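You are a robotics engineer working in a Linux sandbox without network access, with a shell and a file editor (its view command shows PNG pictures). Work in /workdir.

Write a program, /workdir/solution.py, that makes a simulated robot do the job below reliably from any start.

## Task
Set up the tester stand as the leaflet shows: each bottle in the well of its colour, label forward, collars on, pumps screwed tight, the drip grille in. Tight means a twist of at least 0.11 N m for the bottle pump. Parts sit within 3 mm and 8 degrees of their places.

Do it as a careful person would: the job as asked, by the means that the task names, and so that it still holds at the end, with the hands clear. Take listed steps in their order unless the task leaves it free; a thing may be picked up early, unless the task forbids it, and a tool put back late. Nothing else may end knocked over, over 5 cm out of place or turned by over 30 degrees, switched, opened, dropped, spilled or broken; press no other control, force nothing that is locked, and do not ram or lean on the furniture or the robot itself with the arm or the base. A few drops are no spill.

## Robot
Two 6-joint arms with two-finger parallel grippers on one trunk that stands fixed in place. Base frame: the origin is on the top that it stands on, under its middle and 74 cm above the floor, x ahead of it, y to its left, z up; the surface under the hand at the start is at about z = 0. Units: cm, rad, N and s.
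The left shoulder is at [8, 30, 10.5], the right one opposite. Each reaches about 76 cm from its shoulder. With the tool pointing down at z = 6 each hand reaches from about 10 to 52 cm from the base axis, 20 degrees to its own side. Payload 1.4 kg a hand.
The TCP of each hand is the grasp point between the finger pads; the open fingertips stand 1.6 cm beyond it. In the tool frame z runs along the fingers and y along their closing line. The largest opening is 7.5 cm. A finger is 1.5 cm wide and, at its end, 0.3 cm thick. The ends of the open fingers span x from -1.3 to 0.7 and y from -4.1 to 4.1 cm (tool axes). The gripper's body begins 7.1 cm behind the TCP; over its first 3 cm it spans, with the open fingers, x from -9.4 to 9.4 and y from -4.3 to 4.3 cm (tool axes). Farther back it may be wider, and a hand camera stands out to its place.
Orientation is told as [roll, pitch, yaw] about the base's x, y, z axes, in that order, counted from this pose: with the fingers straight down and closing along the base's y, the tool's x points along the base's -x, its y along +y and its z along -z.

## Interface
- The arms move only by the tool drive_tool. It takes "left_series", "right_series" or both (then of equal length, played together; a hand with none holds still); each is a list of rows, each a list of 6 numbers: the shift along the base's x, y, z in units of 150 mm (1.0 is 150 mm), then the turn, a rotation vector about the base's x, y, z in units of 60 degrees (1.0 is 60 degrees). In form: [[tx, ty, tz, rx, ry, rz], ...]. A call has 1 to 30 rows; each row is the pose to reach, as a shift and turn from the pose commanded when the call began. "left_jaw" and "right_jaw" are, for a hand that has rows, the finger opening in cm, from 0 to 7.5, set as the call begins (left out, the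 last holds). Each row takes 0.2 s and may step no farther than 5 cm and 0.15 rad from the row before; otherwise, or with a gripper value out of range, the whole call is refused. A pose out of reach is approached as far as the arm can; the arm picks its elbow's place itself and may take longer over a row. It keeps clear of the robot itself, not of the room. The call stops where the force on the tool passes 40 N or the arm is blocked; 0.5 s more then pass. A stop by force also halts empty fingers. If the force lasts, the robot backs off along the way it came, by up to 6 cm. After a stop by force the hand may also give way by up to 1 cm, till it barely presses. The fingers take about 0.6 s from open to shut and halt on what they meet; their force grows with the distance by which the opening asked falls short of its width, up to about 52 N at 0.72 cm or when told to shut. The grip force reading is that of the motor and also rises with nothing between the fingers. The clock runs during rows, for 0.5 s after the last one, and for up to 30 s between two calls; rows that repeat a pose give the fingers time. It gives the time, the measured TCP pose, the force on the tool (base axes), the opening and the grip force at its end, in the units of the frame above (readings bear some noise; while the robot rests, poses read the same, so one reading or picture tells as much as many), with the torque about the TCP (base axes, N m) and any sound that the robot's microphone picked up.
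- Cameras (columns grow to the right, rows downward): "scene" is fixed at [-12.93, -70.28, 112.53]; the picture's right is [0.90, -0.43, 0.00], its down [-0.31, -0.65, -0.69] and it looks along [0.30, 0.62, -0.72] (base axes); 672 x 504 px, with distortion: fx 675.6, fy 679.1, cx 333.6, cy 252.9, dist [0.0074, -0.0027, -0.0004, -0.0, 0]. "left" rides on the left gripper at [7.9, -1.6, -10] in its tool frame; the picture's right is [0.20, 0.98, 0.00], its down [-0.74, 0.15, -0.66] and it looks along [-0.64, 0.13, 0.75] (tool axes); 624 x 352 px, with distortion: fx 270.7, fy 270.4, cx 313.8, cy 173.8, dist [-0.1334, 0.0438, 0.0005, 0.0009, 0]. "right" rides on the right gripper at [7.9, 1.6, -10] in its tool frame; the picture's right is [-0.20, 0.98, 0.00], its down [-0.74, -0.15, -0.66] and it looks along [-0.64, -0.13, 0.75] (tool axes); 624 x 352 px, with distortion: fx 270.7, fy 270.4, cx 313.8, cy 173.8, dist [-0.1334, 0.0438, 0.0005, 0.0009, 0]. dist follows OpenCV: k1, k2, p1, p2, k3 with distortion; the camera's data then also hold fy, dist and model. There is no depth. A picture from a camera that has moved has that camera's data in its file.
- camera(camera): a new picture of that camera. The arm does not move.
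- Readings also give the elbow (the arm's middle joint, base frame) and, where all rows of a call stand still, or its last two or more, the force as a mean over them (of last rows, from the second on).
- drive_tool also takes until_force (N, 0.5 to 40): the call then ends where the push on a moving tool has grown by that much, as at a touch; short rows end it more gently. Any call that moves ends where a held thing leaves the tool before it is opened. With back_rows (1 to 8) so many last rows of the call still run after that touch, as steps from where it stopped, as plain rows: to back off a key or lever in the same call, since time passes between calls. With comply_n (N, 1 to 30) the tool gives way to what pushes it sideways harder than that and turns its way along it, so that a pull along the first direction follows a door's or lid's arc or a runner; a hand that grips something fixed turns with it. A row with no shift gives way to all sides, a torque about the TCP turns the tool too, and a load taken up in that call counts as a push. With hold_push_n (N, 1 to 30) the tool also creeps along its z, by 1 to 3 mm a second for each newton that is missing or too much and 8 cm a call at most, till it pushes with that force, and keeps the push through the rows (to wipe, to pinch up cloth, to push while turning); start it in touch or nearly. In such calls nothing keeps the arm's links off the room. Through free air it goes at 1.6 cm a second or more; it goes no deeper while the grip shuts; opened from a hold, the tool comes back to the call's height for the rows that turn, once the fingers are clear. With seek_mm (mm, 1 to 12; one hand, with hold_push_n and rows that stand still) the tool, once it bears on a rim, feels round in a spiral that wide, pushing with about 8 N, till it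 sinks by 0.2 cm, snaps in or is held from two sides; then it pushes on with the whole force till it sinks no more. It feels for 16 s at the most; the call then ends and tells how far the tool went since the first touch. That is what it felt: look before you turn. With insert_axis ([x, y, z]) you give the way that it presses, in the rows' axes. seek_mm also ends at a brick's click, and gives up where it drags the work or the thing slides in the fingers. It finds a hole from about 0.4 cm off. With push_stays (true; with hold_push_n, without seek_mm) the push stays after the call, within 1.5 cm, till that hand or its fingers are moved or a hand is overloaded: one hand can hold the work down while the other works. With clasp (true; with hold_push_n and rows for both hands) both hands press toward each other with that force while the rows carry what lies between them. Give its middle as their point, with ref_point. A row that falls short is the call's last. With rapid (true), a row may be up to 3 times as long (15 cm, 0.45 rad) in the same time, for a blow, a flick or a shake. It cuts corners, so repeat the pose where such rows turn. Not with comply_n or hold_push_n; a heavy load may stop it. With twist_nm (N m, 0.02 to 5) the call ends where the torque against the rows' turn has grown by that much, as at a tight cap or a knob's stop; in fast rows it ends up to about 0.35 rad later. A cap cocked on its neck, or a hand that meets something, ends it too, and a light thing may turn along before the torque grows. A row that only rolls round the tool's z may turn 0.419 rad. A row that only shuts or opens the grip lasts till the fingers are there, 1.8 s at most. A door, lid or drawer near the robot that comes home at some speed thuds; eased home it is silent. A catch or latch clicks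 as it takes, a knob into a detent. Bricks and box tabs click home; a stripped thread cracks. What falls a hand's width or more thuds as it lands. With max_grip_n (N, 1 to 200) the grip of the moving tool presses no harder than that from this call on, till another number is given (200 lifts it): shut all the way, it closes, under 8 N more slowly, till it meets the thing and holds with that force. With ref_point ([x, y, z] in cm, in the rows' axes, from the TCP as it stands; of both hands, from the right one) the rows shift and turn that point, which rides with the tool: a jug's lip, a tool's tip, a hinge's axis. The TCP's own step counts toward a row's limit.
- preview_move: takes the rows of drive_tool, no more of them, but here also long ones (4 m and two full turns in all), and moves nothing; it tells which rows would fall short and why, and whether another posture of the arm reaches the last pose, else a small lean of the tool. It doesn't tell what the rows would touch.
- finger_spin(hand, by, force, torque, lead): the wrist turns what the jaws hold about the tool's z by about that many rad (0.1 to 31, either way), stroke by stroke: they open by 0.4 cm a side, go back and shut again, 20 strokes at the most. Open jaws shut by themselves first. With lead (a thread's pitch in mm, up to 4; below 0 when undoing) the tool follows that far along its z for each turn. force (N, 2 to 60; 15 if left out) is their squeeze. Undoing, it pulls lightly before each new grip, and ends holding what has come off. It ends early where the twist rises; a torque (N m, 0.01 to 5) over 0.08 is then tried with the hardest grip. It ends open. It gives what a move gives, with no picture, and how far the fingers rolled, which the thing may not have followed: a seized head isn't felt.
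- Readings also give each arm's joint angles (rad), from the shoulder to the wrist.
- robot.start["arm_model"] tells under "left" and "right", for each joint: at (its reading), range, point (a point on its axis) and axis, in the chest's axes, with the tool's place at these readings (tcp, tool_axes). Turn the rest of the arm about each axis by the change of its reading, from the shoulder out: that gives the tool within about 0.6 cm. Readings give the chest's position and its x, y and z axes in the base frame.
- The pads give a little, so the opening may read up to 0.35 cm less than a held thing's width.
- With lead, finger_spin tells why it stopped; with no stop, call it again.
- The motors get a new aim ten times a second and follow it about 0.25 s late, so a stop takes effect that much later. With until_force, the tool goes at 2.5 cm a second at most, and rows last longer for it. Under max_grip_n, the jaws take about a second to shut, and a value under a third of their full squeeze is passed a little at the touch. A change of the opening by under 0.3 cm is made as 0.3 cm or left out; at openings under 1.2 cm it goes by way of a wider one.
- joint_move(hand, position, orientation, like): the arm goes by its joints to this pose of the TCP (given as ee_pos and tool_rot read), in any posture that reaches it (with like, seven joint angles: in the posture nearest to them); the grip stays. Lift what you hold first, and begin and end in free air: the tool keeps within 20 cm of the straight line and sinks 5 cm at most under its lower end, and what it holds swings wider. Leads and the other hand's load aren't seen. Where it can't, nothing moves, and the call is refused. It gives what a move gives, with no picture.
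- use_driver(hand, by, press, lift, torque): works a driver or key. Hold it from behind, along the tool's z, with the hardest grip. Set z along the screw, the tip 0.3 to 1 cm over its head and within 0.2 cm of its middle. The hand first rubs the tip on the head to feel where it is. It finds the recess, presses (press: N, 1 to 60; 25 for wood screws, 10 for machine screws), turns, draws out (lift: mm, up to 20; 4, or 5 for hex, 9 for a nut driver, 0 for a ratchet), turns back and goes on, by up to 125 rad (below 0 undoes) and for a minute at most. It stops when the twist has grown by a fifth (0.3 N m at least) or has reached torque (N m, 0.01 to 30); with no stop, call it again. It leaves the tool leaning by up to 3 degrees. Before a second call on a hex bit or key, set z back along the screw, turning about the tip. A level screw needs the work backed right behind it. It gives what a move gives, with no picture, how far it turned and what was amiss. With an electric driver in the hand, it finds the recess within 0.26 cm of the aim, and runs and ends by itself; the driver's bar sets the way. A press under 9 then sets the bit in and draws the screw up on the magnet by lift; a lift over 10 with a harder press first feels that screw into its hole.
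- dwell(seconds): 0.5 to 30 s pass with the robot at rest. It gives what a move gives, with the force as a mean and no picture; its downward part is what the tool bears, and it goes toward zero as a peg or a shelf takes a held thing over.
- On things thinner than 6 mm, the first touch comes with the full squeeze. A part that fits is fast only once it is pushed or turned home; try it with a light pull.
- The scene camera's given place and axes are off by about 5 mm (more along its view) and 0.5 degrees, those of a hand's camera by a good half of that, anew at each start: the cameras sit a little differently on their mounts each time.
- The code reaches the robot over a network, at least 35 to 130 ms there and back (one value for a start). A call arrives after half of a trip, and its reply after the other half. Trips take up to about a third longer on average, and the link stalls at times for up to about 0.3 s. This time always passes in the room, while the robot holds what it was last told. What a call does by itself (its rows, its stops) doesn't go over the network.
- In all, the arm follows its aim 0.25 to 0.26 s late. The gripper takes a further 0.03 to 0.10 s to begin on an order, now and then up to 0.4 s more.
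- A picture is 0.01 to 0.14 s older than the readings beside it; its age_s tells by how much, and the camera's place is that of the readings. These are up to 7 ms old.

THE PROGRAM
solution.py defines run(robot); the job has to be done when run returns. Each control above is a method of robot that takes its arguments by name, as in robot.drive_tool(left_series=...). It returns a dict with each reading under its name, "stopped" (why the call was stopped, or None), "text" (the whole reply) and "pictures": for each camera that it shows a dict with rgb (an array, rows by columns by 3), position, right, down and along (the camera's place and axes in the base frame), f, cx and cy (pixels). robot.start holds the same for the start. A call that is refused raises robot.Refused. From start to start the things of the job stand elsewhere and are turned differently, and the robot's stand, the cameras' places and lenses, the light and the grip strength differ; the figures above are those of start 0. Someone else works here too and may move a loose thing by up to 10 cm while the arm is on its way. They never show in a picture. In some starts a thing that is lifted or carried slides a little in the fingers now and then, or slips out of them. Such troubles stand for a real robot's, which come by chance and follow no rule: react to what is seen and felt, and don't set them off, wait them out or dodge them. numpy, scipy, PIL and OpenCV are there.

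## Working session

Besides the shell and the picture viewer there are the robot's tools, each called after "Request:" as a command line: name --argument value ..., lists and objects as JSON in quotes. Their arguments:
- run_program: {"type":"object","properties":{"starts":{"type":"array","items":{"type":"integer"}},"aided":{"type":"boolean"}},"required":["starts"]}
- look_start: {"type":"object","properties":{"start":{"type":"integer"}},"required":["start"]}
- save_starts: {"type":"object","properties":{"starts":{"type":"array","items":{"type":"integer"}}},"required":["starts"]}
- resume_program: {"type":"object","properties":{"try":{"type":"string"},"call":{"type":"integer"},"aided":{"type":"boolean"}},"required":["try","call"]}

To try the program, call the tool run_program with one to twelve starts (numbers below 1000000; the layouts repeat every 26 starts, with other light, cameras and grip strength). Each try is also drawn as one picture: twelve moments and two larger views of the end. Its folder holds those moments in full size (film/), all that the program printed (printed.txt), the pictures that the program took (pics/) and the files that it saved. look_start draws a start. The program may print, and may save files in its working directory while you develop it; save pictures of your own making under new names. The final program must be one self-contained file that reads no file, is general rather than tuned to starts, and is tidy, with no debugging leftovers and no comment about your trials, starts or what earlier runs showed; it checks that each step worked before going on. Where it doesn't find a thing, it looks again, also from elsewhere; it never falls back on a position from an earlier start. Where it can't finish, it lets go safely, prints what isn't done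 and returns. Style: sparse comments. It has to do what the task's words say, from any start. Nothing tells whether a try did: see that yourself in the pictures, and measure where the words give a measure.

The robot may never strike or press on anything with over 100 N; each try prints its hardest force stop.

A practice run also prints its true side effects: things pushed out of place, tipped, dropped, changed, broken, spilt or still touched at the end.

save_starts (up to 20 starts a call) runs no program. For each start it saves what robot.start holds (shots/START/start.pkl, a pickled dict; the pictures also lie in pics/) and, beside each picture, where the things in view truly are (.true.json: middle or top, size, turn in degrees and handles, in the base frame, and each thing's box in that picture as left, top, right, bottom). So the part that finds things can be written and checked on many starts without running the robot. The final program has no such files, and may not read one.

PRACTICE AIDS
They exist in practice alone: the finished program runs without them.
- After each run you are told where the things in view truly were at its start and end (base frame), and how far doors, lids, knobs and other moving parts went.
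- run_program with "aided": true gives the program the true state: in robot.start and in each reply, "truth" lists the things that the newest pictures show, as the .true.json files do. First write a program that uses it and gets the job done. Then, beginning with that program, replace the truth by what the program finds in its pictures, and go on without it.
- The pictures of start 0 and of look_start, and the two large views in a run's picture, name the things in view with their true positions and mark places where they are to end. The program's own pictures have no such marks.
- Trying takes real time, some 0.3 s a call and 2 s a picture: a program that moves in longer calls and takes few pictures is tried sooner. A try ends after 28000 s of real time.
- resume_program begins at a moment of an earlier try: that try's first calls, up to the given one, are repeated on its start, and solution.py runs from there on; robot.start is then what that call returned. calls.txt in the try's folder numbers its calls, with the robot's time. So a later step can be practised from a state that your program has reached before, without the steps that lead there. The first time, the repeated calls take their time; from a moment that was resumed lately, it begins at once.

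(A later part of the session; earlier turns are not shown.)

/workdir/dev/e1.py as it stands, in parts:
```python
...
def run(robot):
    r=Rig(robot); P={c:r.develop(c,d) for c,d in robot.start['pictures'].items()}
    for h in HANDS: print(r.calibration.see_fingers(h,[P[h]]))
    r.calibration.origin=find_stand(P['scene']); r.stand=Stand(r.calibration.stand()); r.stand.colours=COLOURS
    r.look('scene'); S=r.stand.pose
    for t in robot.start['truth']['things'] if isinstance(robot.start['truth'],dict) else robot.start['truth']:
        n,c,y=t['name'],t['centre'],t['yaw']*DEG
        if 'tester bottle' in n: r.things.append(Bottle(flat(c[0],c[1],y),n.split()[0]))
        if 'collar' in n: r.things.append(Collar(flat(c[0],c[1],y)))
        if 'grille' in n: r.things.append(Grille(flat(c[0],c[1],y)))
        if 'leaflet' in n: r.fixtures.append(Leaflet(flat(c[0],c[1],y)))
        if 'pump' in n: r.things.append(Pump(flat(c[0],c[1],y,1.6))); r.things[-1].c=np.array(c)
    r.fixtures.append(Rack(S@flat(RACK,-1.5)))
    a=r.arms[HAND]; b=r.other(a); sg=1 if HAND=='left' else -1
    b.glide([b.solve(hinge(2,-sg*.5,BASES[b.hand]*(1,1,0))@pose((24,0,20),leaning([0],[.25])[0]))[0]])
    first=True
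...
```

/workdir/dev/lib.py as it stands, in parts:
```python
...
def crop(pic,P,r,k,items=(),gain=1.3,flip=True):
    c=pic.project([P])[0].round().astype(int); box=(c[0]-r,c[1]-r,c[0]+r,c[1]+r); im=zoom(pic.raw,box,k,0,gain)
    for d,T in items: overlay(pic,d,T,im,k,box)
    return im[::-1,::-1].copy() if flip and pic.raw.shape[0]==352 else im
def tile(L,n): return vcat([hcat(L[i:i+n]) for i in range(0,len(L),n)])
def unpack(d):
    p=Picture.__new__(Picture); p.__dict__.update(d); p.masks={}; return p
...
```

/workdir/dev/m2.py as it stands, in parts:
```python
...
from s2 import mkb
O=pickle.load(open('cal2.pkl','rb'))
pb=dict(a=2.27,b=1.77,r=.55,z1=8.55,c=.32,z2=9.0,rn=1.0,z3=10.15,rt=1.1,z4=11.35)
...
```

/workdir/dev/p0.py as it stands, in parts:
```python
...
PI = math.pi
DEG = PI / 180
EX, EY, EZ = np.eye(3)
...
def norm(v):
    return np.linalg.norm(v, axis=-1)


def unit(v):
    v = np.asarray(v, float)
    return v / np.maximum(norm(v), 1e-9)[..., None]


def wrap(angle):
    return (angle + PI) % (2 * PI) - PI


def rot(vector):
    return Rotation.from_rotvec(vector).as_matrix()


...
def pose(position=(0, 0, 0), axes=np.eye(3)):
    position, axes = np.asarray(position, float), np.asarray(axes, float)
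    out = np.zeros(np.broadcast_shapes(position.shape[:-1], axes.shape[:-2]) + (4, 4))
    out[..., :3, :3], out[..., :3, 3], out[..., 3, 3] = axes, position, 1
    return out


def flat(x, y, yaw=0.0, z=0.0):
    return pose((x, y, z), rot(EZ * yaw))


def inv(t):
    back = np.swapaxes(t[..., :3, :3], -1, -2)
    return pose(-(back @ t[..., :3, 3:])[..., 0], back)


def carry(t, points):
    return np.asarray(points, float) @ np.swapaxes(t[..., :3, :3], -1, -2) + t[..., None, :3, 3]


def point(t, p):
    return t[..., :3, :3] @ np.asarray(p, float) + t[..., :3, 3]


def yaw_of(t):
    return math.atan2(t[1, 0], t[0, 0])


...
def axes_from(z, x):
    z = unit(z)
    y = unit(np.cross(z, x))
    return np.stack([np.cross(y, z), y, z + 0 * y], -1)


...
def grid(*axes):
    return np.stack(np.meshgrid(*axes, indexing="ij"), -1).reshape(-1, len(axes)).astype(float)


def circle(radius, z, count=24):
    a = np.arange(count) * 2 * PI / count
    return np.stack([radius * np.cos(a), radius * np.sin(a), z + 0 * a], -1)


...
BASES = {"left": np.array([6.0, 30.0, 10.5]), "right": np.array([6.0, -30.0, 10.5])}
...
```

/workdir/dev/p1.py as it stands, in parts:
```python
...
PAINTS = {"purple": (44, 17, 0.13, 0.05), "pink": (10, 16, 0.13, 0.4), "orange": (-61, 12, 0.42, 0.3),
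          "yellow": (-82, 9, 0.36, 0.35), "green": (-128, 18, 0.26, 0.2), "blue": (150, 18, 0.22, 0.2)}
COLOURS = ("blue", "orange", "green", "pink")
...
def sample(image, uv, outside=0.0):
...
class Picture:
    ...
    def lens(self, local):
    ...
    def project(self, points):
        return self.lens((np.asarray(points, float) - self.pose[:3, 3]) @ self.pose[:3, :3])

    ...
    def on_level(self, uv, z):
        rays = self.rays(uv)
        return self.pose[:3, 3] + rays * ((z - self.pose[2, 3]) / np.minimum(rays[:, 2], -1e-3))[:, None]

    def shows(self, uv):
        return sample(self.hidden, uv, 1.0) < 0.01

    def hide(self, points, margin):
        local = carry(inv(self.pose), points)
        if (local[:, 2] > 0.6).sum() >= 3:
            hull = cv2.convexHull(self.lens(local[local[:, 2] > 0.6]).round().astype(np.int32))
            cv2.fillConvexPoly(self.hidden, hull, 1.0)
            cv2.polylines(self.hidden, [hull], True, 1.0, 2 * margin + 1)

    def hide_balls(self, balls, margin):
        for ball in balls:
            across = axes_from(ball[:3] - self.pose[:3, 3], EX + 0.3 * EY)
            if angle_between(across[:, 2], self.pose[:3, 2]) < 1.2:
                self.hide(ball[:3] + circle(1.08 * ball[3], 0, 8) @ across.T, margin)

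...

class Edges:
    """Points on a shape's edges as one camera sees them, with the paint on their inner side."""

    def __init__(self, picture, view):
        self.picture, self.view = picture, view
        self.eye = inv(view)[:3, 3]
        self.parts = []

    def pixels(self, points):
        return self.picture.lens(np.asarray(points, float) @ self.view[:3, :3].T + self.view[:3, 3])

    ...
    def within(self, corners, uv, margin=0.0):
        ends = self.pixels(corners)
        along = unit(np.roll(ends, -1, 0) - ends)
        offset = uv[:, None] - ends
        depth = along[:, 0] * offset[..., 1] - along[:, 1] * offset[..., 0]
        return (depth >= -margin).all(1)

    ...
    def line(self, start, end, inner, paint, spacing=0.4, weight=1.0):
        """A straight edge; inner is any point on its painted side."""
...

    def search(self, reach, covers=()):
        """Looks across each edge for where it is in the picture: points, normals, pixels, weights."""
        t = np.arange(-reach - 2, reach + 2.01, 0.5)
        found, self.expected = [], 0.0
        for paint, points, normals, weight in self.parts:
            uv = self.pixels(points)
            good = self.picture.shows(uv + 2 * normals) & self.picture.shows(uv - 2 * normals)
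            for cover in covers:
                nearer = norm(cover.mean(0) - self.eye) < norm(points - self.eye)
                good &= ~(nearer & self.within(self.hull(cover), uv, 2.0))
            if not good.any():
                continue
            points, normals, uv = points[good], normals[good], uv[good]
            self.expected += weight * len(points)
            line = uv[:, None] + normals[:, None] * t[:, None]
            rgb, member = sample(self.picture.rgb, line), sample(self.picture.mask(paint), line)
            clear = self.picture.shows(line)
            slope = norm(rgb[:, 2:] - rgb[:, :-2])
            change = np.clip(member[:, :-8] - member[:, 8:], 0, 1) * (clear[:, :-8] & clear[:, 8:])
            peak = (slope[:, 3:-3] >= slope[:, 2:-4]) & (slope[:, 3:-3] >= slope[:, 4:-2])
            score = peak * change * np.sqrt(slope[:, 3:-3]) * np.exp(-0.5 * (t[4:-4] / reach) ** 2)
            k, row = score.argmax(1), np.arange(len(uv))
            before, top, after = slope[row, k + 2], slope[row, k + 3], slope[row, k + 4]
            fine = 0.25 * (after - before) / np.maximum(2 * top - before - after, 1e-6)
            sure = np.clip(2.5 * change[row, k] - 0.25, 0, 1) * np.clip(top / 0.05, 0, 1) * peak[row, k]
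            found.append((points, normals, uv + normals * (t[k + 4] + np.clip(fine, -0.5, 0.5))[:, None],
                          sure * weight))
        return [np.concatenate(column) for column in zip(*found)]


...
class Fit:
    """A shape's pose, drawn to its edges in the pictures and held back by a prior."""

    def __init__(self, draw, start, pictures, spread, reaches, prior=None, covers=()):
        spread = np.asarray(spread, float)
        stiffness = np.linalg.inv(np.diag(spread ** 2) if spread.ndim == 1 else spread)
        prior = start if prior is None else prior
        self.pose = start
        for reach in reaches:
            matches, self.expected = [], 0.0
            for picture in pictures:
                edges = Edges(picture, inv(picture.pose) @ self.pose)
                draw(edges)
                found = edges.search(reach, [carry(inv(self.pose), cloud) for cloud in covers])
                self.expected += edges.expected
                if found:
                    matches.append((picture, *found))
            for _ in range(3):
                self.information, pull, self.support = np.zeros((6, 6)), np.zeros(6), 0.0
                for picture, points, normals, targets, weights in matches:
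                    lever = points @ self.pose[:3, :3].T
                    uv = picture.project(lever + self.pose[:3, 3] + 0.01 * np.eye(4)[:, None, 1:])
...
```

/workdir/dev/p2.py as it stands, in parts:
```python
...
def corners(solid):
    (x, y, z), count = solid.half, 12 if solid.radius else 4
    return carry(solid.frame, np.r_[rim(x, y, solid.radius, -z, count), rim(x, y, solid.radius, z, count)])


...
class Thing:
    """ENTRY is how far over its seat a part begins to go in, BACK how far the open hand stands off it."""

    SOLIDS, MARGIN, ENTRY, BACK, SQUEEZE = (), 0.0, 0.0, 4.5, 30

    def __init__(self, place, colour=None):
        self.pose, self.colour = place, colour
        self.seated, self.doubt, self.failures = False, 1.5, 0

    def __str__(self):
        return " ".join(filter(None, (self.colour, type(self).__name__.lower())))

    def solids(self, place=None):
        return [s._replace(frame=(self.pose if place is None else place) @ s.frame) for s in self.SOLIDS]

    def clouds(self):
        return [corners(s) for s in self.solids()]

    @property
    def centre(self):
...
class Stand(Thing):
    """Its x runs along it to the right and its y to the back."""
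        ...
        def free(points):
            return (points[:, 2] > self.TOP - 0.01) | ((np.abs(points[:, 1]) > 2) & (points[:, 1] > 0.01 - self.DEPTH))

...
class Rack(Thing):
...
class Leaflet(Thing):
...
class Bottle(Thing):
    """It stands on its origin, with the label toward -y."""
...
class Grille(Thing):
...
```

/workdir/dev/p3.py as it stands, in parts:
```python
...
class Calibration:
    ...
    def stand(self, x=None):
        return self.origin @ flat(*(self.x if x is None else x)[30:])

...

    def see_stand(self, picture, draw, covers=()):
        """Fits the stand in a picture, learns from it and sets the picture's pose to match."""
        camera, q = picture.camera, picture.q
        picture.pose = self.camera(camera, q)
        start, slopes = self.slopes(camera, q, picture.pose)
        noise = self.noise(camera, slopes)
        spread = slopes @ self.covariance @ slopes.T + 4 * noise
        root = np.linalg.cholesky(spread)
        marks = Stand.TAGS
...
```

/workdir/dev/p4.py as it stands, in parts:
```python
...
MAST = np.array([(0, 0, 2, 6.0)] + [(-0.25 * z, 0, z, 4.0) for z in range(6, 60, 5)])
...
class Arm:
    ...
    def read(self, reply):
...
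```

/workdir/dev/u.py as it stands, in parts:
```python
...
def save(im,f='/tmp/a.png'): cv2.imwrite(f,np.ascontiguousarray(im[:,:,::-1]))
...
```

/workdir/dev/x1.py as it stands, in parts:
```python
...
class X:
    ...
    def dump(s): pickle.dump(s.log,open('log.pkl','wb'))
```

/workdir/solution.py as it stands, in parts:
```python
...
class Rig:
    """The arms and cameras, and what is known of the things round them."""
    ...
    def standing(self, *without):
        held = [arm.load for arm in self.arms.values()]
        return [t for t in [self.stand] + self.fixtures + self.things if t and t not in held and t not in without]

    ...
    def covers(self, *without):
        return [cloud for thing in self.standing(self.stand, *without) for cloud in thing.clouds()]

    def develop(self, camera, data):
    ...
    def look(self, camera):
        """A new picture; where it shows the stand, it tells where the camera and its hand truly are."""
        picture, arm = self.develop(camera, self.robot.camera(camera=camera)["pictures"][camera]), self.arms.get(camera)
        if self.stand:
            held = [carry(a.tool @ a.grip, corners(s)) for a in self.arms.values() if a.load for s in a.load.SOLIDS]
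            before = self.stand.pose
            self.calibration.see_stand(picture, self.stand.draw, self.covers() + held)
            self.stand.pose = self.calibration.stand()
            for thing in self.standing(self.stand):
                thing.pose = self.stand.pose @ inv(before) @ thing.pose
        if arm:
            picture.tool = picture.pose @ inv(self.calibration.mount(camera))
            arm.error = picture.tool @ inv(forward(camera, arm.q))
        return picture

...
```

View /workdir/runs/006_start4/film.png

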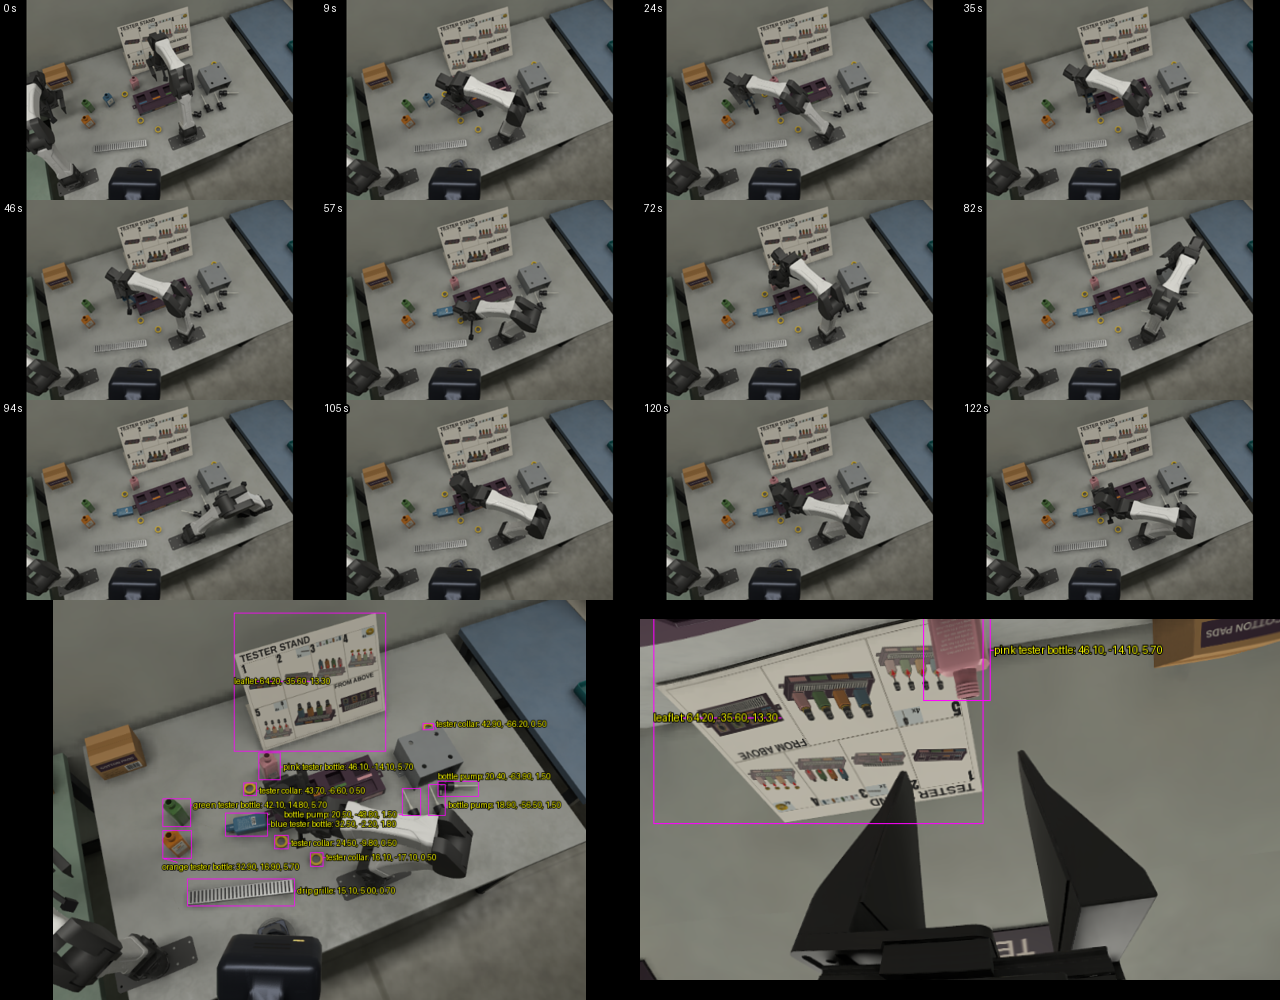

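```bash
cd /workdir/dev; python - <<'E'
s=open('p1.py').read()
s=s.replace('''    def search(self, reach, covers=()):''','''    def search(self, reach, covers=None):''')
s=s.replace('''            for cover in covers:
                nearer = norm(cover.mean(0) - self.eye) < norm(points - self.eye)
                good &= ~(nearer & self.within(self.hull(cover), uv, 2.0))
''','''            if covers and good.any():
                good &= ~covers.block(self.picture.pose[:3, 3], carry(self.picture.pose @ self.view, points))
''')
s=s.replace("prior=None, covers=()):","prior=None, covers=None):").replace("edges.search(reach, [carry(inv(self.pose), cloud) for cloud in covers])","edges.search(reach, covers)")
s=s.replace('''class Edges:''','''class Covers:
    """Solids that hide what lies behind them."""

    def __init__(self, solids):
        self.back = inv(np.array([s.frame for s in solids]).reshape(-1, 4, 4))
        self.half = np.array([s.half - 0.1 * s.radius * (EX + EY) + 0.15 for s in solids]).reshape(-1, 1, 3)

    def block(self, eye, points):
        start = carry(self.back, [eye])
        way = carry(self.back, points - 0.45 * unit(points - eye)) - start + 1e-9
        a, b = (-self.half - start) / way, (self.half - start) / way
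        enter, leave = np.minimum(a, b).max(2), np.maximum(a, b).min(2)
        return ((enter < leave) & (enter < 1) & (leave > 0)).any(0)


class Edges:''')
s=s.replace('''    def shows(self, uv):''','''    def scale(self, points):
        """Pixels to a centimetre there."""
        return self.focal[0] / norm(points - self.pose[:3, 3])

    def shows(self, uv):''')
s=s.replace('''    def hide(self, points, margin):
        local = carry(inv(self.pose), points)
        if (local[:, 2] > 0.6).sum() >= 3:
            hull = cv2.convexHull(self.lens(local[local[:, 2] > 0.6]).round().astype(np.int32))
            cv2.fillConvexPoly(self.hidden, hull, 1.0)
            cv2.polylines(self.hidden, [hull], True, 1.0, 2 * margin + 1)
''','''    def hide(self, points, margin, mask=None):
        local, mask = carry(inv(self.pose), points), self.hidden if mask is None else mask
        local = local[local[:, 2] > np.maximum(0.6, 0.45 * norm(local[:, :2]))]
        if len(local) >= 3:
            hull = cv2.convexHull(self.lens(local).round().astype(np.int32))
            cv2.fillConvexPoly(mask, hull, 1.0)
            cv2.polylines(mask, [hull], True, 1.0, 2 * margin + 1)
''')
open('p1.py','w').write(s)
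s=open('p3.py').read().replace("draw, covers=()):","draw, covers=None):"); open('p3.py','w').write(s)
s=open('p2.py').read()
s=s.replace('''        self.seated, self.doubt, self.failures = False, 1.5, 0
''','''        self.spread, self.sharpness = np.diag(np.square(self.SPREAD)), 0.0
        self.seated, self.failures = False, 0
''').replace('''    SOLIDS, MARGIN, ENTRY, BACK, SQUEEZE = (), 0.0, 0.0, 4.5, 30
''','''    SOLIDS, MARGIN, ENTRY, BACK, SQUEEZE = (), 0.0, 0.0, 4.5, 30
    SPREAD = (2.0, 2.0, 0.2, 0.012, 0.012, 0.4)
''')
s=s.replace('''    def clouds(self):
        return [corners(s) for s in self.solids()]

''','')
open('p2.py','w').write(s)
s=open('p5.py').read()
s=s.replace('''        return [cloud for thing in self.standing(self.stand, *without) for cloud in thing.clouds()]
''','''        held = [s for arm in self.arms.values() if arm.load and arm.load not in without for s in arm.load.solids(arm.tool @ arm.grip)]
        return Covers([s for thing in self.standing(*without) for s in thing.solids()] + held)
''').replace('''            held = [carry(a.tool @ a.grip, corners(s)) for a in self.arms.values() if a.load for s in a.load.SOLIDS]
            before = self.stand.pose
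            self.calibration.see_stand(picture, self.stand.draw, self.covers() + held)
''','''            before = self.stand.pose
            self.calibration.see_stand(picture, self.stand.draw, self.covers(self.stand))
''')
open('p6.py.new','w').write(s)
import os; os.rename('p6.py','p8.py'); os.rename('p6.py.new','p6.py')
E
cat > p5.py <<'E'


# ---------------------------------------------------------------- spotting things in a picture

def fit_thing(thing, picture, starts, spread, reach, covers=None, prior=None):
    """The best fit from several starts; reach is how far off, in cm, the nearest start may be."""
    def fit(start, pixels):
        return Fit(thing.draw, start, [picture], spread, pixels, start if prior is None else prior, covers)

    def merit(fit):
        return fit.support * math.sqrt(fit.quality) - 0.5 * fit.strain ** 2

    first = float(np.clip(round(reach * picture.scale(starts[0][:3, 3])), 2, 24))
    rough = [r for r in (first, round(first / 2), round(first / 4)) if r > 3] + [min(first, 3)]
    best = max((fit(start, rough) for start in starts), key=merit)
    prior = starts[0] if prior is None and len(starts) == 1 else prior
    return fit(best.pose, (2, 2))


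def blobs(picture, paint, free, z, areas):
    """Patches of a paint whose size would be within areas (square cm) at the height z: their middle pixels."""
    mask = ((picture.mask(paint) > 0.5) & free).astype(np.uint8)
    found = []
    for contour in cv2.findContours(cv2.morphologyEx(mask, cv2.MORPH_CLOSE, np.ones((3, 3))), cv2.RETR_EXTERNAL, cv2.CHAIN_APPROX_SIMPLE)[0]:
        moments = cv2.moments(cv2.convexHull(contour))
        if moments["m00"] >= 6:
            uv = np.array([moments["m10"], moments["m01"]]) / moments["m00"]
            area = moments["m00"] / picture.scale(picture.on_level(uv, z)[0]) ** 2
            if areas[0] < area < areas[1]:
                found.append((area, uv))
    return [uv for _, uv in sorted(found, key=lambda item: -item[0])]


def guess_stands(picture):
    """The stand's likeliest places, by its purple top and its row of tags."""
    xs, ys, offsets = np.arange(-5, 80, 0.5), np.arange(-70, 70, 0.5), np.arange(-19, 19.1, 0.5)
    uv = picture.project(grid(xs, ys, [Stand.TOP])).reshape(len(xs), len(ys), 2)
    purple, tags = sample(picture.mask("purple"), uv), sample(picture.mask("tag"), uv)
    top = np.where(picture.shows(uv), np.maximum(purple, tags) - 0.4, 0).astype(np.float32)
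    found = []
    for yaw in np.arange(-177, 0, 3) * DEG:
        x, y = (grid(offsets, offsets) @ rot(EZ * yaw)[:2, :2]).T.reshape(2, len(offsets), -1)
        inside = (np.abs(x) < Stand.LENGTH) & (np.abs(y) < Stand.DEPTH)
        tag = inside & (np.abs(x % 8.2 - 4.1) < 2.3) & (np.abs(y - Stand.TAGS[0, 1]) < 0.5)
        score = cv2.filter2D(top, -1, 1.0 * inside) + cv2.filter2D(tags, -1, 6.0 * tag - 0.7 * inside)
        i, j = np.unravel_index(score.argmax(), score.shape)
        found.append((score[i, j], flat(xs[i], ys[j], yaw)))
    return [place for _, place in sorted(found, key=lambda item: -item[0])[:3]]


def guess_bottles(picture, free, colour, floor):
    for uv in blobs(picture, colour, free, 5.5, (4, 75)):
        upright = [flat(*picture.on_level(uv, z)[0, :2], yaw) for z in (5, 3, 7.5) for yaw in np.arange(3) * PI / 3]
        yield upright, Bottle.SPREAD


def guess_collars(picture, free, colour, floor):
    for uv in blobs(picture, "yellow", free, 0.5, (0.6, 30)):
        spot = floor(picture, uv, 0.6)
        yield [flat(*spot[:2] + shift[:2], 0, spot[2] - 0.6) for shift in np.r_[[0 * EX], circle(1.3, 0, 4)]], (1.5, 1.5, 0.2, 0.02, 0.02, 0.01)


def pump_attitudes(turns, slopes, rolls):
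    """A pump's axes when its tube points that way and rises by slope, its spout rolled from straight down."""
    turn, slope, roll = grid(turns, slopes, rolls).T
    return rot(np.outer(turn, EZ)) @ rot(np.outer(-PI / 2 - slope, EY)) @ rot(np.outer(roll + PI, EZ))


def guess_pumps(picture, free, colour, floor):
    """Black lumps of a pump head's size, each with the attitudes that best explain a white tube and a spout."""
    black = (picture.mask("black") > 0.5) & free
    depth = cv2.distanceTransform(cv2.morphologyEx(black.astype(np.uint8), cv2.MORPH_CLOSE, np.ones((3, 3))), cv2.DIST_L2, 5)
    v, u = np.nonzero((depth >= cv2.dilate(depth, np.ones((5, 5)))) & (depth > 2.5))
    if not len(u):
        return
    sizes = depth[v, u] / picture.scale(picture.on_level(np.c_[u, v], 1.6))
    axes = pump_attitudes(np.arange(72) * 5 * DEG, np.array([3.5, -22, -10, 18, 33]) * DEG, [0])
    tube, taken = np.outer(np.linspace(2.6, 8.8, 12), -EZ), []
    white = cv2.dilate(picture.mask("white"), np.ones((3, 3))) * free
    for k in np.argsort(np.abs(sizes - 1.4))[:40]:
        middle = floor(picture, (u[k], v[k]), 1.6)
        if not 0.7 < sizes[k] < 2.3 or any(norm(middle - other) < 2.2 for other in taken):
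            continue
        taken.append(middle)
        across = axes_from(middle - picture.pose[:3, 3], EX + 0.3 * EY)
        if sample(picture.mask("black"), picture.project(middle + circle(4, 0, 16) @ across.T)).mean() > 0.55:
            continue
        middles = middle + np.r_[[0 * EX], circle(0.5, 0, 6)] @ across.T
        uv = picture.project(carry(pose(middles[:, None], axes), tube))
        scores = sample(white, uv).mean(-1) + 0.12 * (np.arange(len(axes)) % 5 == 0)
        starts = []
        for flat_only in (True, False):
            i, j = np.unravel_index((scores - 9 * ((np.arange(len(axes)) % 5 == 0) != flat_only)).argmax(), scores.shape)
            starts += [pose(middles[i], axes[j]) @ pose(-2.0 * EZ, rot(roll * EZ)) for roll in (-1.35, 1.35)]
        yield starts, (1.0, 1.0, 0.3, 0.12, 0.12, 0.15)


def slot_contrast(picture, places, slots, rows):
    """For each place and slot, how much darker the slot is than the bars beside it; 0 where it isn't in view."""
    uv = picture.project(carry(places, grid(np.r_[slots - 0.5, slots[-1] + 0.5, slots], rows, [Grille.TOP])))
    shade = np.where(picture.shows(uv), sample(picture.mask("shade"), uv), np.nan).reshape(len(places), -1, len(rows))
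    bars, gaps = shade[:, :len(slots) + 1], shade[:, len(slots) + 1:]
    return np.clip(gaps - np.maximum(bars[:, 1:], bars[:, :-1]), -0.1, 0.35)


def align_grille(picture, place, sideways, turn, lengthwise):
    """The place near a guess at which a grille's slots match the picture best."""
    slots = np.arange(-13.0 - lengthwise, 14 + lengthwise)
    steps = grid(np.arange(-0.4, 0.5, 0.2), np.arange(-sideways, sideways + 0.1, 0.3), np.linspace(-turn, turn, 2 * round(turn / 0.025) + 1))
    places = place @ pose(steps * (1, 1, 0), rot(np.outer(steps[:, 2], EZ)))
    contrast = slot_contrast(picture, places, slots, [-1.3, 0, 1.3])
    typical = np.nanpercentile(np.r_[contrast.ravel(), 0.1], 97)
    gains = np.nan_to_num(contrast - 0.3 * typical).mean(2)
    sums = np.lib.stride_tricks.sliding_window_view(gains, 27, axis=1).sum(2)
    i, j = np.unravel_index((sums - 0.02 * typical * np.abs(np.arange(-lengthwise, lengthwise + 1))).argmax(), sums.shape)
    return places[i] @ pose((j - lengthwise) * EX)


def guess_grilles(picture, free, colour, floor):
    """Stretches of table that are striped at the pitch of a grille's slots."""
    xs, ys = np.arange(-35, 90, 0.25), np.arange(-95, 95, 0.25)
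    uv = picture.project(grid(xs, ys, [Grille.TOP])).reshape(len(xs), len(ys), 2)
    shade, valid = sample(picture.mask("shade"), uv), sample(free.astype(np.float32), uv) > 0.99
    ripple = np.clip(shade - cv2.GaussianBlur(shade, (0, 0), 2), -0.12, 0.12) * cv2.erode(valid.astype(np.uint8), np.ones((5, 5)))
    offsets, turns = grid(*[np.arange(-11.5, 12) / 4] * 2), np.arange(36) * PI / 36
    waves = np.exp(2j * PI * offsets @ [np.cos(turns), np.sin(turns)]) * (norm(offsets) < 3)[:, None]
    windows = np.lib.stride_tricks.sliding_window_view(ripple, (24, 24))[::6, ::6]
    i, j = np.nonzero(valid[12::6, 12::6][:windows.shape[0], :windows.shape[1]])
    strength, taken = np.abs(windows[i, j].reshape(-1, 576) @ waves.astype(np.complex64)), []
    for k in np.argsort(-strength.max(1))[:30] if len(i) else ():
        spot = np.array([xs[6 * i[k] + 12], ys[6 * j[k] + 12]])
        if strength[k].max() > 2.5 and len(taken) < 2 and all(norm(spot - other) > 14 for other in taken):
            taken.append(spot)
            yield [align_grille(picture, flat(*spot, turns[strength[k].argmax()]), 1.8, 0.1, 15)], (0.3, 0.3, 0.15, 0.006, 0.006, 0.03)


GUESSES = {Bottle: guess_bottles, Collar: guess_collars, Pump: guess_pumps, Grille: guess_grilles}


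def label_evidence(picture, bottle):
    """Above 0 where the picture shows the label on the side where it should be, below 0 on the other side."""
    evidence = 0.0
    for side in (-1, 1):
        marks = carry(bottle.pose, grid(np.linspace(-1.3, 1.3, 5), [1.8 * side], np.linspace(4.2, 7.7, 6)))
        facing = side * bottle.pose[:3, 1] @ unit(picture.pose[:3, 3] - marks.mean(0))
        uv = picture.project(marks)
        top = picture.project(carry(bottle.pose, grid([-1.4, 0, 1.4], [1.6 * side], [8.7])))
        if facing > 0.2 and picture.shows(uv).mean() > 0.6 and picture.shows(top).any():
            hue = (PAINTS[bottle.colour][0]) * DEG
            angle, saturation = picture.chroma
            tint = (saturation * np.cos(angle * DEG - hue)).astype(np.float32)
            share = np.median(sample(tint, uv[picture.shows(uv)])) / max(sample(tint, top[picture.shows(top)]).max(), 0.1)
            evidence += side * np.clip(share - 0.42, -0.3, 0.3) * min(facing, 0.6) * min(picture.scale(marks[0]), 12)
    return evidence
E
cat > d1.py <<'E'
from lib import *
import sys
class FR:
    def __init__(s,start): s.start=start
def load(s):
    d=pickle.load(open(f'../shots/{s}/start.pkl','rb')); r=Rig(FR(d)); P={c:r.develop(c,x) for c,x in d['pictures'].items()}
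    th={}
    for c in P:
        for t in json.load(open(f'../shots/{s}/pics/000_{c}.true.json'))['things']: th[(t['name'],tuple(t['centre']))]=t
    return r,P,list(th.values())
def floor(p,uv,z): return p.on_level(uv,z)[0]
if __name__=='__main__':
  OUT={}
  for s in range(26):
    r,P,th=load(s); p=P['scene']; t0=time.time(); G=guess_stands(p); t1=time.time()
    st=Stand(G[0]); f=fit_thing(st,p,G,[2,2,.8,.009,.009,.06],1.5); S=flat(*f.pose[:2,3],yaw_of(f.pose)); st.pose=S; p.pose=S@inv(f.pose)@p.pose
    rk=Rack(S); f2=fit_thing(rk,p,[S@flat(x,y) for x in np.arange(26,45,1.5) for y in(-1.5,)],[1,1.5,.1,.003,.003,.02],1.2); rk.pose=f2.pose; t2=time.time()
    lf=Leaflet(S); f3=fit_thing(lf,p,[S@flat(x,y,.03) for x in np.arange(-10,19,4) for y in(28,32)],[3,2,.1,.003,.003,.08],3); lf.pose=f3.pose
    L=[t for t in th if t['name']=='leaflet']
    print(s,'stand q%.2f'%f.quality,S[:2,3].round(0),'rack q%.2f n%d'%(f2.quality,f2.support),(inv(S)@f2.pose)[:2,3].round(1),'leaf q%.2f n%d'%(f3.quality,f3.support),(f3.pose[:2,3]-L[0]['centre'][:2]).round(1) if L else '', '%.1f %.1f %.1f'%(t1-t0,t2-t1,time.time()-t2))
    OUT[s]=(S,rk.pose,lf.pose,p.pose)
  pickle.dump(OUT,open('fix.pkl','wb'))
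E
python d1.py
```

```text
0 stand q0.87 [34. 24.] rack q0.41 n21 [31.6 -1.3] leaf q0.66 n83 [0.9 1. ] 0.6 0.1 0.2
1 stand q0.92 [34. 22.] rack q0.54 n40 [31.7 -1.5] leaf q0.57 n81 [-0.2 -0.9] 0.8 0.2 0.1
2 stand q0.89 [ 33. -28.] rack q0.56 n82 [31.6 -1.6] leaf q0.63 n72 [-0.3 -1.6] 0.5 0.1 0.1
3 stand q0.92 [29. -1.] rack q0.50 n50 [32.6 -1.5] leaf q0.52 n41 [0.5 1.4] 0.5 0.2 0.1
4 stand q0.90 [ 33. -28.] rack q0.55 n81 [32.4 -1.5] leaf q0.78 n92 [ 0.5 -1.6] 0.5 0.1 0.1
5 stand q0.96 [33. 13.] rack q0.28 n9 [26.2 -1.3] leaf q0.72 n76 [0.6 0. ] 0.5 0.1 0.1
6 stand q0.56 [39. 13.] rack q0.73 n22 [32.1 -2. ] leaf q0.71 n67 [-0.5 -2.1] 0.5 0.1 0.1
7 stand q0.80 [42. 15.] rack q0.49 n72 [33.  -1.4] leaf q0.47 n51 [1.4 0.5] 0.5 0.1 0.1
8 stand q0.89 [34. -7.] rack q0.53 n49 [32.3 -1.4] leaf q0.65 n71 [ 1.4 -0.4] 0.5 0.1 0.1
9 stand q0.86 [ 34. -18.] rack q0.23 n18 [29.2 -1.4] leaf q0.70 n56 [-0.  -0.6] 0.4 0.1 0.1
10 stand q0.95 [31.  9.] rack q0.65 n96 [32.2 -1.4] leaf q0.65 n93 [2.7 1. ] 0.5 0.1 0.1
11 stand q0.91 [29. -7.] rack q0.69 n37 [32.1 -1.7] leaf q0.73 n88 [ 0.9 -0.1] 0.5 0.1 0.1
12 stand q0.87 [ 34. -12.] rack q0.52 n76 [31.7 -1.6] leaf q0.83 n85 [0.9 0.5] 0.5 0.1 0.1
13 stand q0.77 [ 43. -17.] rack q0.43 n19 [32.3 -1.7] leaf q0.50 n72 [ 0.1 -0.4] 0.5 0.1 0.1
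14 stand q0.94 [ 33. -16.] rack q0.42 n61 [31.6 -1.3] leaf q0.87 n84 [0.2 1.2] 0.5 0.1 0.1
15 stand q0.89 [ 33. -18.] rack q0.49 n72 [32.1 -1.4] leaf q0.78 n97 [-0.  -0.8] 0.5 0.1 0.1
16 stand q0.49 [39. 14.] rack q0.63 n59 [32.6 -0.2] leaf q0.59 n84 [-0.5 -0.3] 0.5 0.1 0.1
17 stand q0.92 [ 33. -27.] rack q0.71 n17 [32.1 -1.9] leaf q0.62 n67 [-0.7 -0.5] 0.5 0.1 0.1
18 stand q0.88 [34. 23.] rack q0.35 n51 [31.6 -1.2] leaf q0.72 n103  0.5 0.1 0.1
19 stand q0.74 [33. -9.] rack q0.51 n46 [32.5 -1.4] leaf q0.63 n69 [ 0.2 -2.2] 0.5 0.1 0.1
20 stand q0.91 [32. 14.] rack q0.53 n24 [31.7 -1.3] leaf q0.71 n96 [-1.8  1.1] 0.5 0.1 0.1
21 stand q0.90 [33. -7.] rack q0.39 n5 [32.  -1.4] leaf q0.71 n84 [ 0.  -0.5] 0.5 0.1 0.1
22 stand q0.89 [ 33. -22.] rack q0.60 n27 [32.3 -1.8] leaf q0.59 n70 [-0.1 -0.5] 0.5 0.2 0.1
23 stand q0.88 [34.  3.] rack q0.22 n15 [40.3 -1.3] leaf q0.90 n90 [-0.1 -0.5] 0.5 0.2 0.1
24 stand q0.93 [33. 23.] rack q0.41 n59 [31.7 -1.1] leaf q0.86 n104 [-0.9 -0.2] 0.5 0.2 0.1
25 stand q0.90 [33. 23.] rack q0.51 n52 [31.7 -1.4] leaf q0.69 n84 [0.4 0.2] 0.5 0.1 0.2
```

```bash
cd /workdir/dev; cat > m5.py <<'E'
from lib import *
from d1 import load
ims=[]
for s in(2,14,23,10):
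    r,P,th=load(s); p=P['scene']; t=[t for t in th if t['name']=='leaflet'][0]; T=flat(*t['centre'][:2],t['yaw']*DEG)@Leaflet.FACE
    xs=np.arange(-23,23,1/16); zs=np.arange(32,-2,-1/16); G=grid(zs,xs,[0])[:,[1,2,0]]
    im=(np.clip(sample(p.rgb,p.project(carry(T,G))).reshape(len(zs),len(xs),3)*.6,0,1)*255).astype(np.uint8)
    for k in range(0,31,2): cv2.line(im,(0,(32-k)*16),(40,(32-k)*16),(255,0,0)); cv2.putText(im,str(k),(0,(32-k)*16),0,.4,(255,0,0))
    for k in(-21,21,0): cv2.line(im,((23+k)*16,0),((23+k)*16,40),(255,0,0))
    ims.append(im)
save(tile(ims[:2],2))
E
python m5.py
```

```text
(no output)
```

View /tmp/a.png

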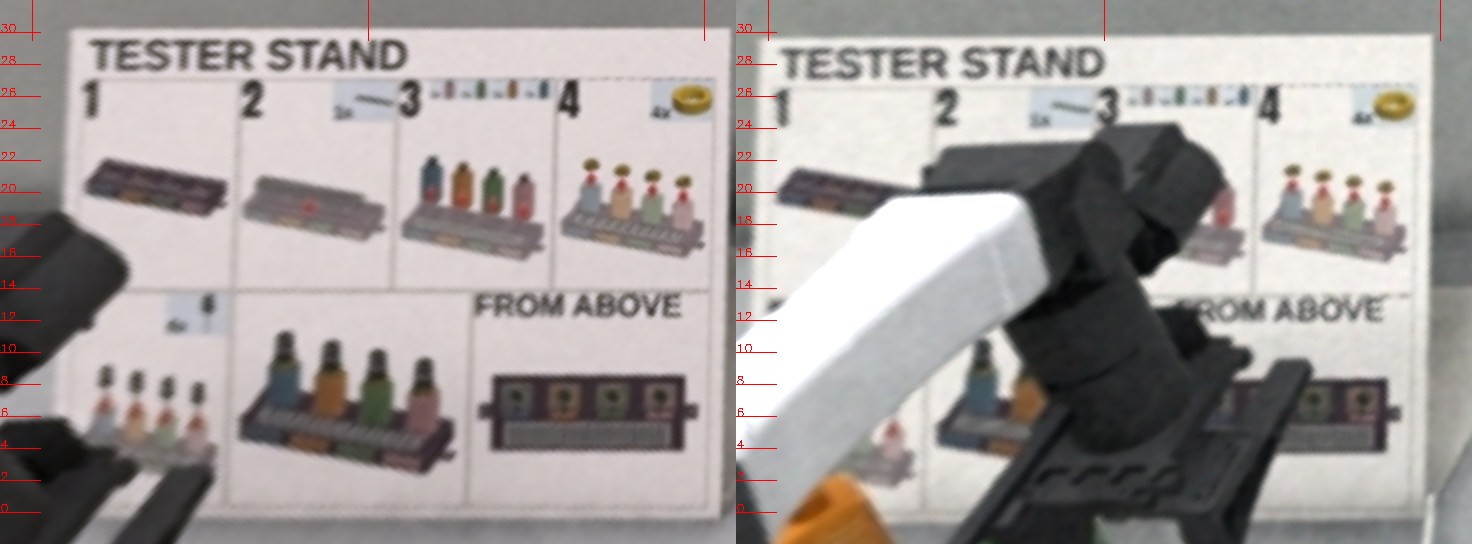

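```bash
cd /workdir/dev; cat > p7.py <<'E'


# ---------------------------------------------------------------- keeping track of the things

NEEDED = {Grille: 1, Bottle: 4, Collar: 4, Pump: 4}
JITTER = np.diag(np.square([0.25, 0.25, 0.18, 0.012, 0.012, 0.02]))


class Lookout(Rig):
    """Finds the things, and finds them again when they have moved."""

    def __init__(self, robot):
        super().__init__(robot)
        self.hints = []

    def of_kind(self, kind):
        return [thing for thing in self.things if isinstance(thing, kind)]

    def missing(self):
        known = [bottle.colour for bottle in self.of_kind(Bottle)]
        return ([(Bottle, colour) for colour in COLOURS if colour not in known]
                + [(kind, None) for kind in (Collar, Pump, Grille) if len(self.of_kind(kind)) < NEEDED[kind]])

    def on_table(self, points):
        """Whether points lie on the table round the stand, where an arm can get at them."""
        x, y, _ = carry(inv(self.stand.pose), points).T
        out = np.min([norm(points[:, :2] - base[:2]) for base in BASES.values()], 0)
        return (np.abs(x + 4) < 62) & (np.abs(y + 4) < 34) & (out > 7) & (out < 80) & (norm(points[:, :2]) > 6)

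    def floor(self, picture, uv, z):
        """The point seen at a pixel, z above the stand's top or else above the table."""
        high = picture.on_level(uv, z + Stand.TOP)[0]
        over = (np.abs(point(inv(self.stand.pose), high)[:2]) < (Stand.LENGTH - 0.3, Stand.DEPTH - 0.3)).all()
        return high if over else picture.on_level(uv, z)[0]

    def unexplained(self, picture, kind):
        mask = picture.hidden.copy()
        clouds = [corners(s) for thing in self.standing() if isinstance(thing, (kind, Leaflet)) for s in thing.solids()]
        clouds += [corners(s) for arm in self.arms.values() if arm.load for s in arm.load.solids(arm.tool @ arm.grip)]
        if kind in (Bottle, Collar):
            clouds += [carry(self.stand.pose, grid([-15, 15], [-0.9, 0.2], [Stand.TOP])),
                       carry(self.stand.pose, grid([-16, 16], [-Stand.DEPTH], [0, Stand.TOP]))]
        for cloud in clouds:
            picture.hide(cloud, 3, mask)
        return mask < 0.5

    def candidates(self, picture, kind, colour):
        """Fits of things of one kind to what is still unexplained in the picture."""
        covers = self.covers()
        for starts, spread in GUESSES[kind](picture, self.unexplained(picture, kind), colour, self.floor):
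            if self.on_table(starts[0][None, :3, 3])[0]:
                thing = kind(starts[0], colour)
                yield thing, fit_thing(thing, picture, starts, spread, {Grille: 0.3, Bottle: 1.8}.get(kind, 0.9), covers)
E
cat > d2.py <<'E'
from lib import *
from d1 import FR
import sys,collections
FX=pickle.load(open('fix.pkl','rb'))
KN={Bottle:'tester bottle',Collar:'collar',Pump:'pump',Grille:'grille'}
def mid(t): return point(t.pose,(.7,0,-1.45)) if isinstance(t,Pump) else point(t.pose,(0,0,5.7)) if isinstance(t,Bottle) else t.centre
def cases():
    for s in range(26):
        d=pickle.load(open(f'../shots/{s}/start.pkl','rb')); r=Lookout(FR(d)); th={}
        S,rk,lf,cp=FX[s]; r.stand=Stand(S); r.fixtures=[Rack(S@flat(32,-1.45)),Leaflet(lf)]
        for c in d['pictures']:
            for t in json.load(open(f'../shots/{s}/pics/000_{c}.true.json'))['things']: th[(t['name'],tuple(t['centre']))]=t
        p=r.develop('scene',d['pictures']['scene']); p.hide_balls(MAST,2); yield s,r,p,list(th.values())
    for s,(h,S,z,P) in pickle.load(open('cal2.pkl','rb')).items():
        d=pickle.load(open(f'../shots/{s}/start.pkl','rb')); r=Lookout(FR(d)); r.stand=Stand(S); r.fixtures=[Rack(S@flat(32,-1.45)),Leaflet(FX[s][2])]
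        th={(t['name'],tuple(t['centre'])):t for p in P for t in p['truth']}
        for p in [p for p in P if p['camera']==h][:42:4]: yield s,r,unpack(p),list(th.values())
if __name__=='__main__':
  R=collections.defaultdict(list); TM=collections.Counter(); kinds=[k for k in KN if len(sys.argv)<2 or k.__name__ in sys.argv]; bad=[]
  for s,r,p,th in cases():
    for kind,col in r.missing():
        if kind not in kinds: continue
        t0=time.time(); T=[t for t in th if KN[kind] in t['name'] and (col or '') in t['name']]; hit=set()
        for t,f in r.candidates(p,kind,col):
            t.pose=f.pose; D=[norm(mid(t)-x['centre']) for x in T] or [99]; k=int(np.argmin(D)); ok=D[k]<3; lab=0;dy=0
            if ok: hit.add(k); dy=wrap(yaw_of(t.pose)-T[k]['yaw']*DEG)
            if ok and kind is Bottle: lab=label_evidence(p,t)*(1 if abs(dy)<PI/2 else -1)
            R[kind.__name__,p.camera=='scene'].append((ok,f.quality,f.support,D[k],abs(wrap(2*dy))/2/DEG,lab,p.scale(t.centre)))
            if (not ok and f.quality>.4 and f.support>8) or (ok and f.quality<.3 and p.scale(t.centre)>7): bad.append((ok,f.quality,crop(p,t.centre,int(9*p.scale(t.centre)),88/int(9*p.scale(t.centre)),[(t.draw,t.pose)]),s))
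        for k,x in enumerate(T):
            if k not in hit and p.shows(p.project(x['centre']+grid([-2,2],[-2,2],[0]))).all() and p.scale(np.array(x['centre']))>(3,6)[p.camera!='scene'] and not r.covers().block(p.pose[:3,3],np.array([x['centre']])+[0,0,.5])[0]:
                R[kind.__name__,p.camera=='scene'].append((2,0,0,0,0,0,0)); c=np.array(x['centre']); bad.append((2,0,crop(p,c,int(9*p.scale(c)),88/int(9*p.scale(c))),s))
        TM[kind.__name__]+=time.time()-t0
  for k,v in sorted(R.items()):
    v=np.array(v,float); g=v[v[:,0]==1]; b=v[v[:,0]==0]
    print(k,'hit',len(g),'q',np.percentile(g[:,1],[5,25,50]).round(2),'err',np.percentile(g[:,3],[50,90]).round(1),'yaw',np.percentile(g[:,4],[50,90]).round(0),'lab',(g[:,5]>.15).sum(),(g[:,5]<-.15).sum(),'| missed',(v[:,0]==2).sum(),'| false',len(b),np.sort(b[b[:,2]>8,1])[::-1][:6].round(2))
  print({k:round(v/70,2) for k,v in TM.items()},len(bad))
  L=[]
  for ok,q,im,s in bad[::max(1,len(bad)//36)][:36]: cv2.putText(im,'%d %s %.2f'%(s,['FALSE','low','MISS'][int(ok)],q),(2,12),0,.45,(255,0,0)); L.append(im)
  if L: save(tile(L,9))
E
python d2.py
```

```text
('Bottle', False) hit 25 q [0.51 0.73 0.81] err [0.5 1. ] yaw [ 3. 68.] lab 13 0 | missed 12 | false 26 [0.91 0.73 0.7  0.64 0.59 0.52]
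('Bottle', True) hit 84 q [0.39 0.62 0.77] err [1.  2.3] yaw [ 5. 21.] lab 48 2 | missed 0 | false 10 [0.96 0.47 0.45 0.38 0.34 0.3 ]
('Collar', False) hit 130 q [0.57 0.68 0.86] err [0.4 0.8] yaw [51. 71.] lab 0 0 | missed 0 | false 0 []
('Collar', True) hit 91 q [0.58 0.78 0.88] err [0.9 1.9] yaw [46. 82.] lab 0 0 | missed 0 | false 1 []
('Grille', False) hit 11 q [0.52 0.73 0.76] err [0.5 0.7] yaw [0. 0.] lab 0 0 | missed 0 | false 68 [0.9  0.69 0.17 0.09]
('Grille', True) hit 33 q [0.1  0.28 0.41] err [1.  1.6] yaw [0. 1.] lab 0 0 | missed 0 | false 11 [0.43 0.34 0.07]
('Pump', False) hit 50 q [0.32 0.4  0.6 ] err [0.6 2.4] yaw [11. 55.] lab 0 0 | missed 20 | false 201 [0.77 0.76 0.74 0.71 0.6  0.56]
('Pump', True) hit 64 q [0.37 0.66 0.82] err [1.2 2.5] yaw [12. 47.] lab 0 0 | missed 14 | false 128 [0.91 0.87 0.87 0.86 0.83 0.81]
{'Bottle': 0.31, 'Collar': 0.14, 'Pump': 0.37, 'Grille': 0.17} 117
```

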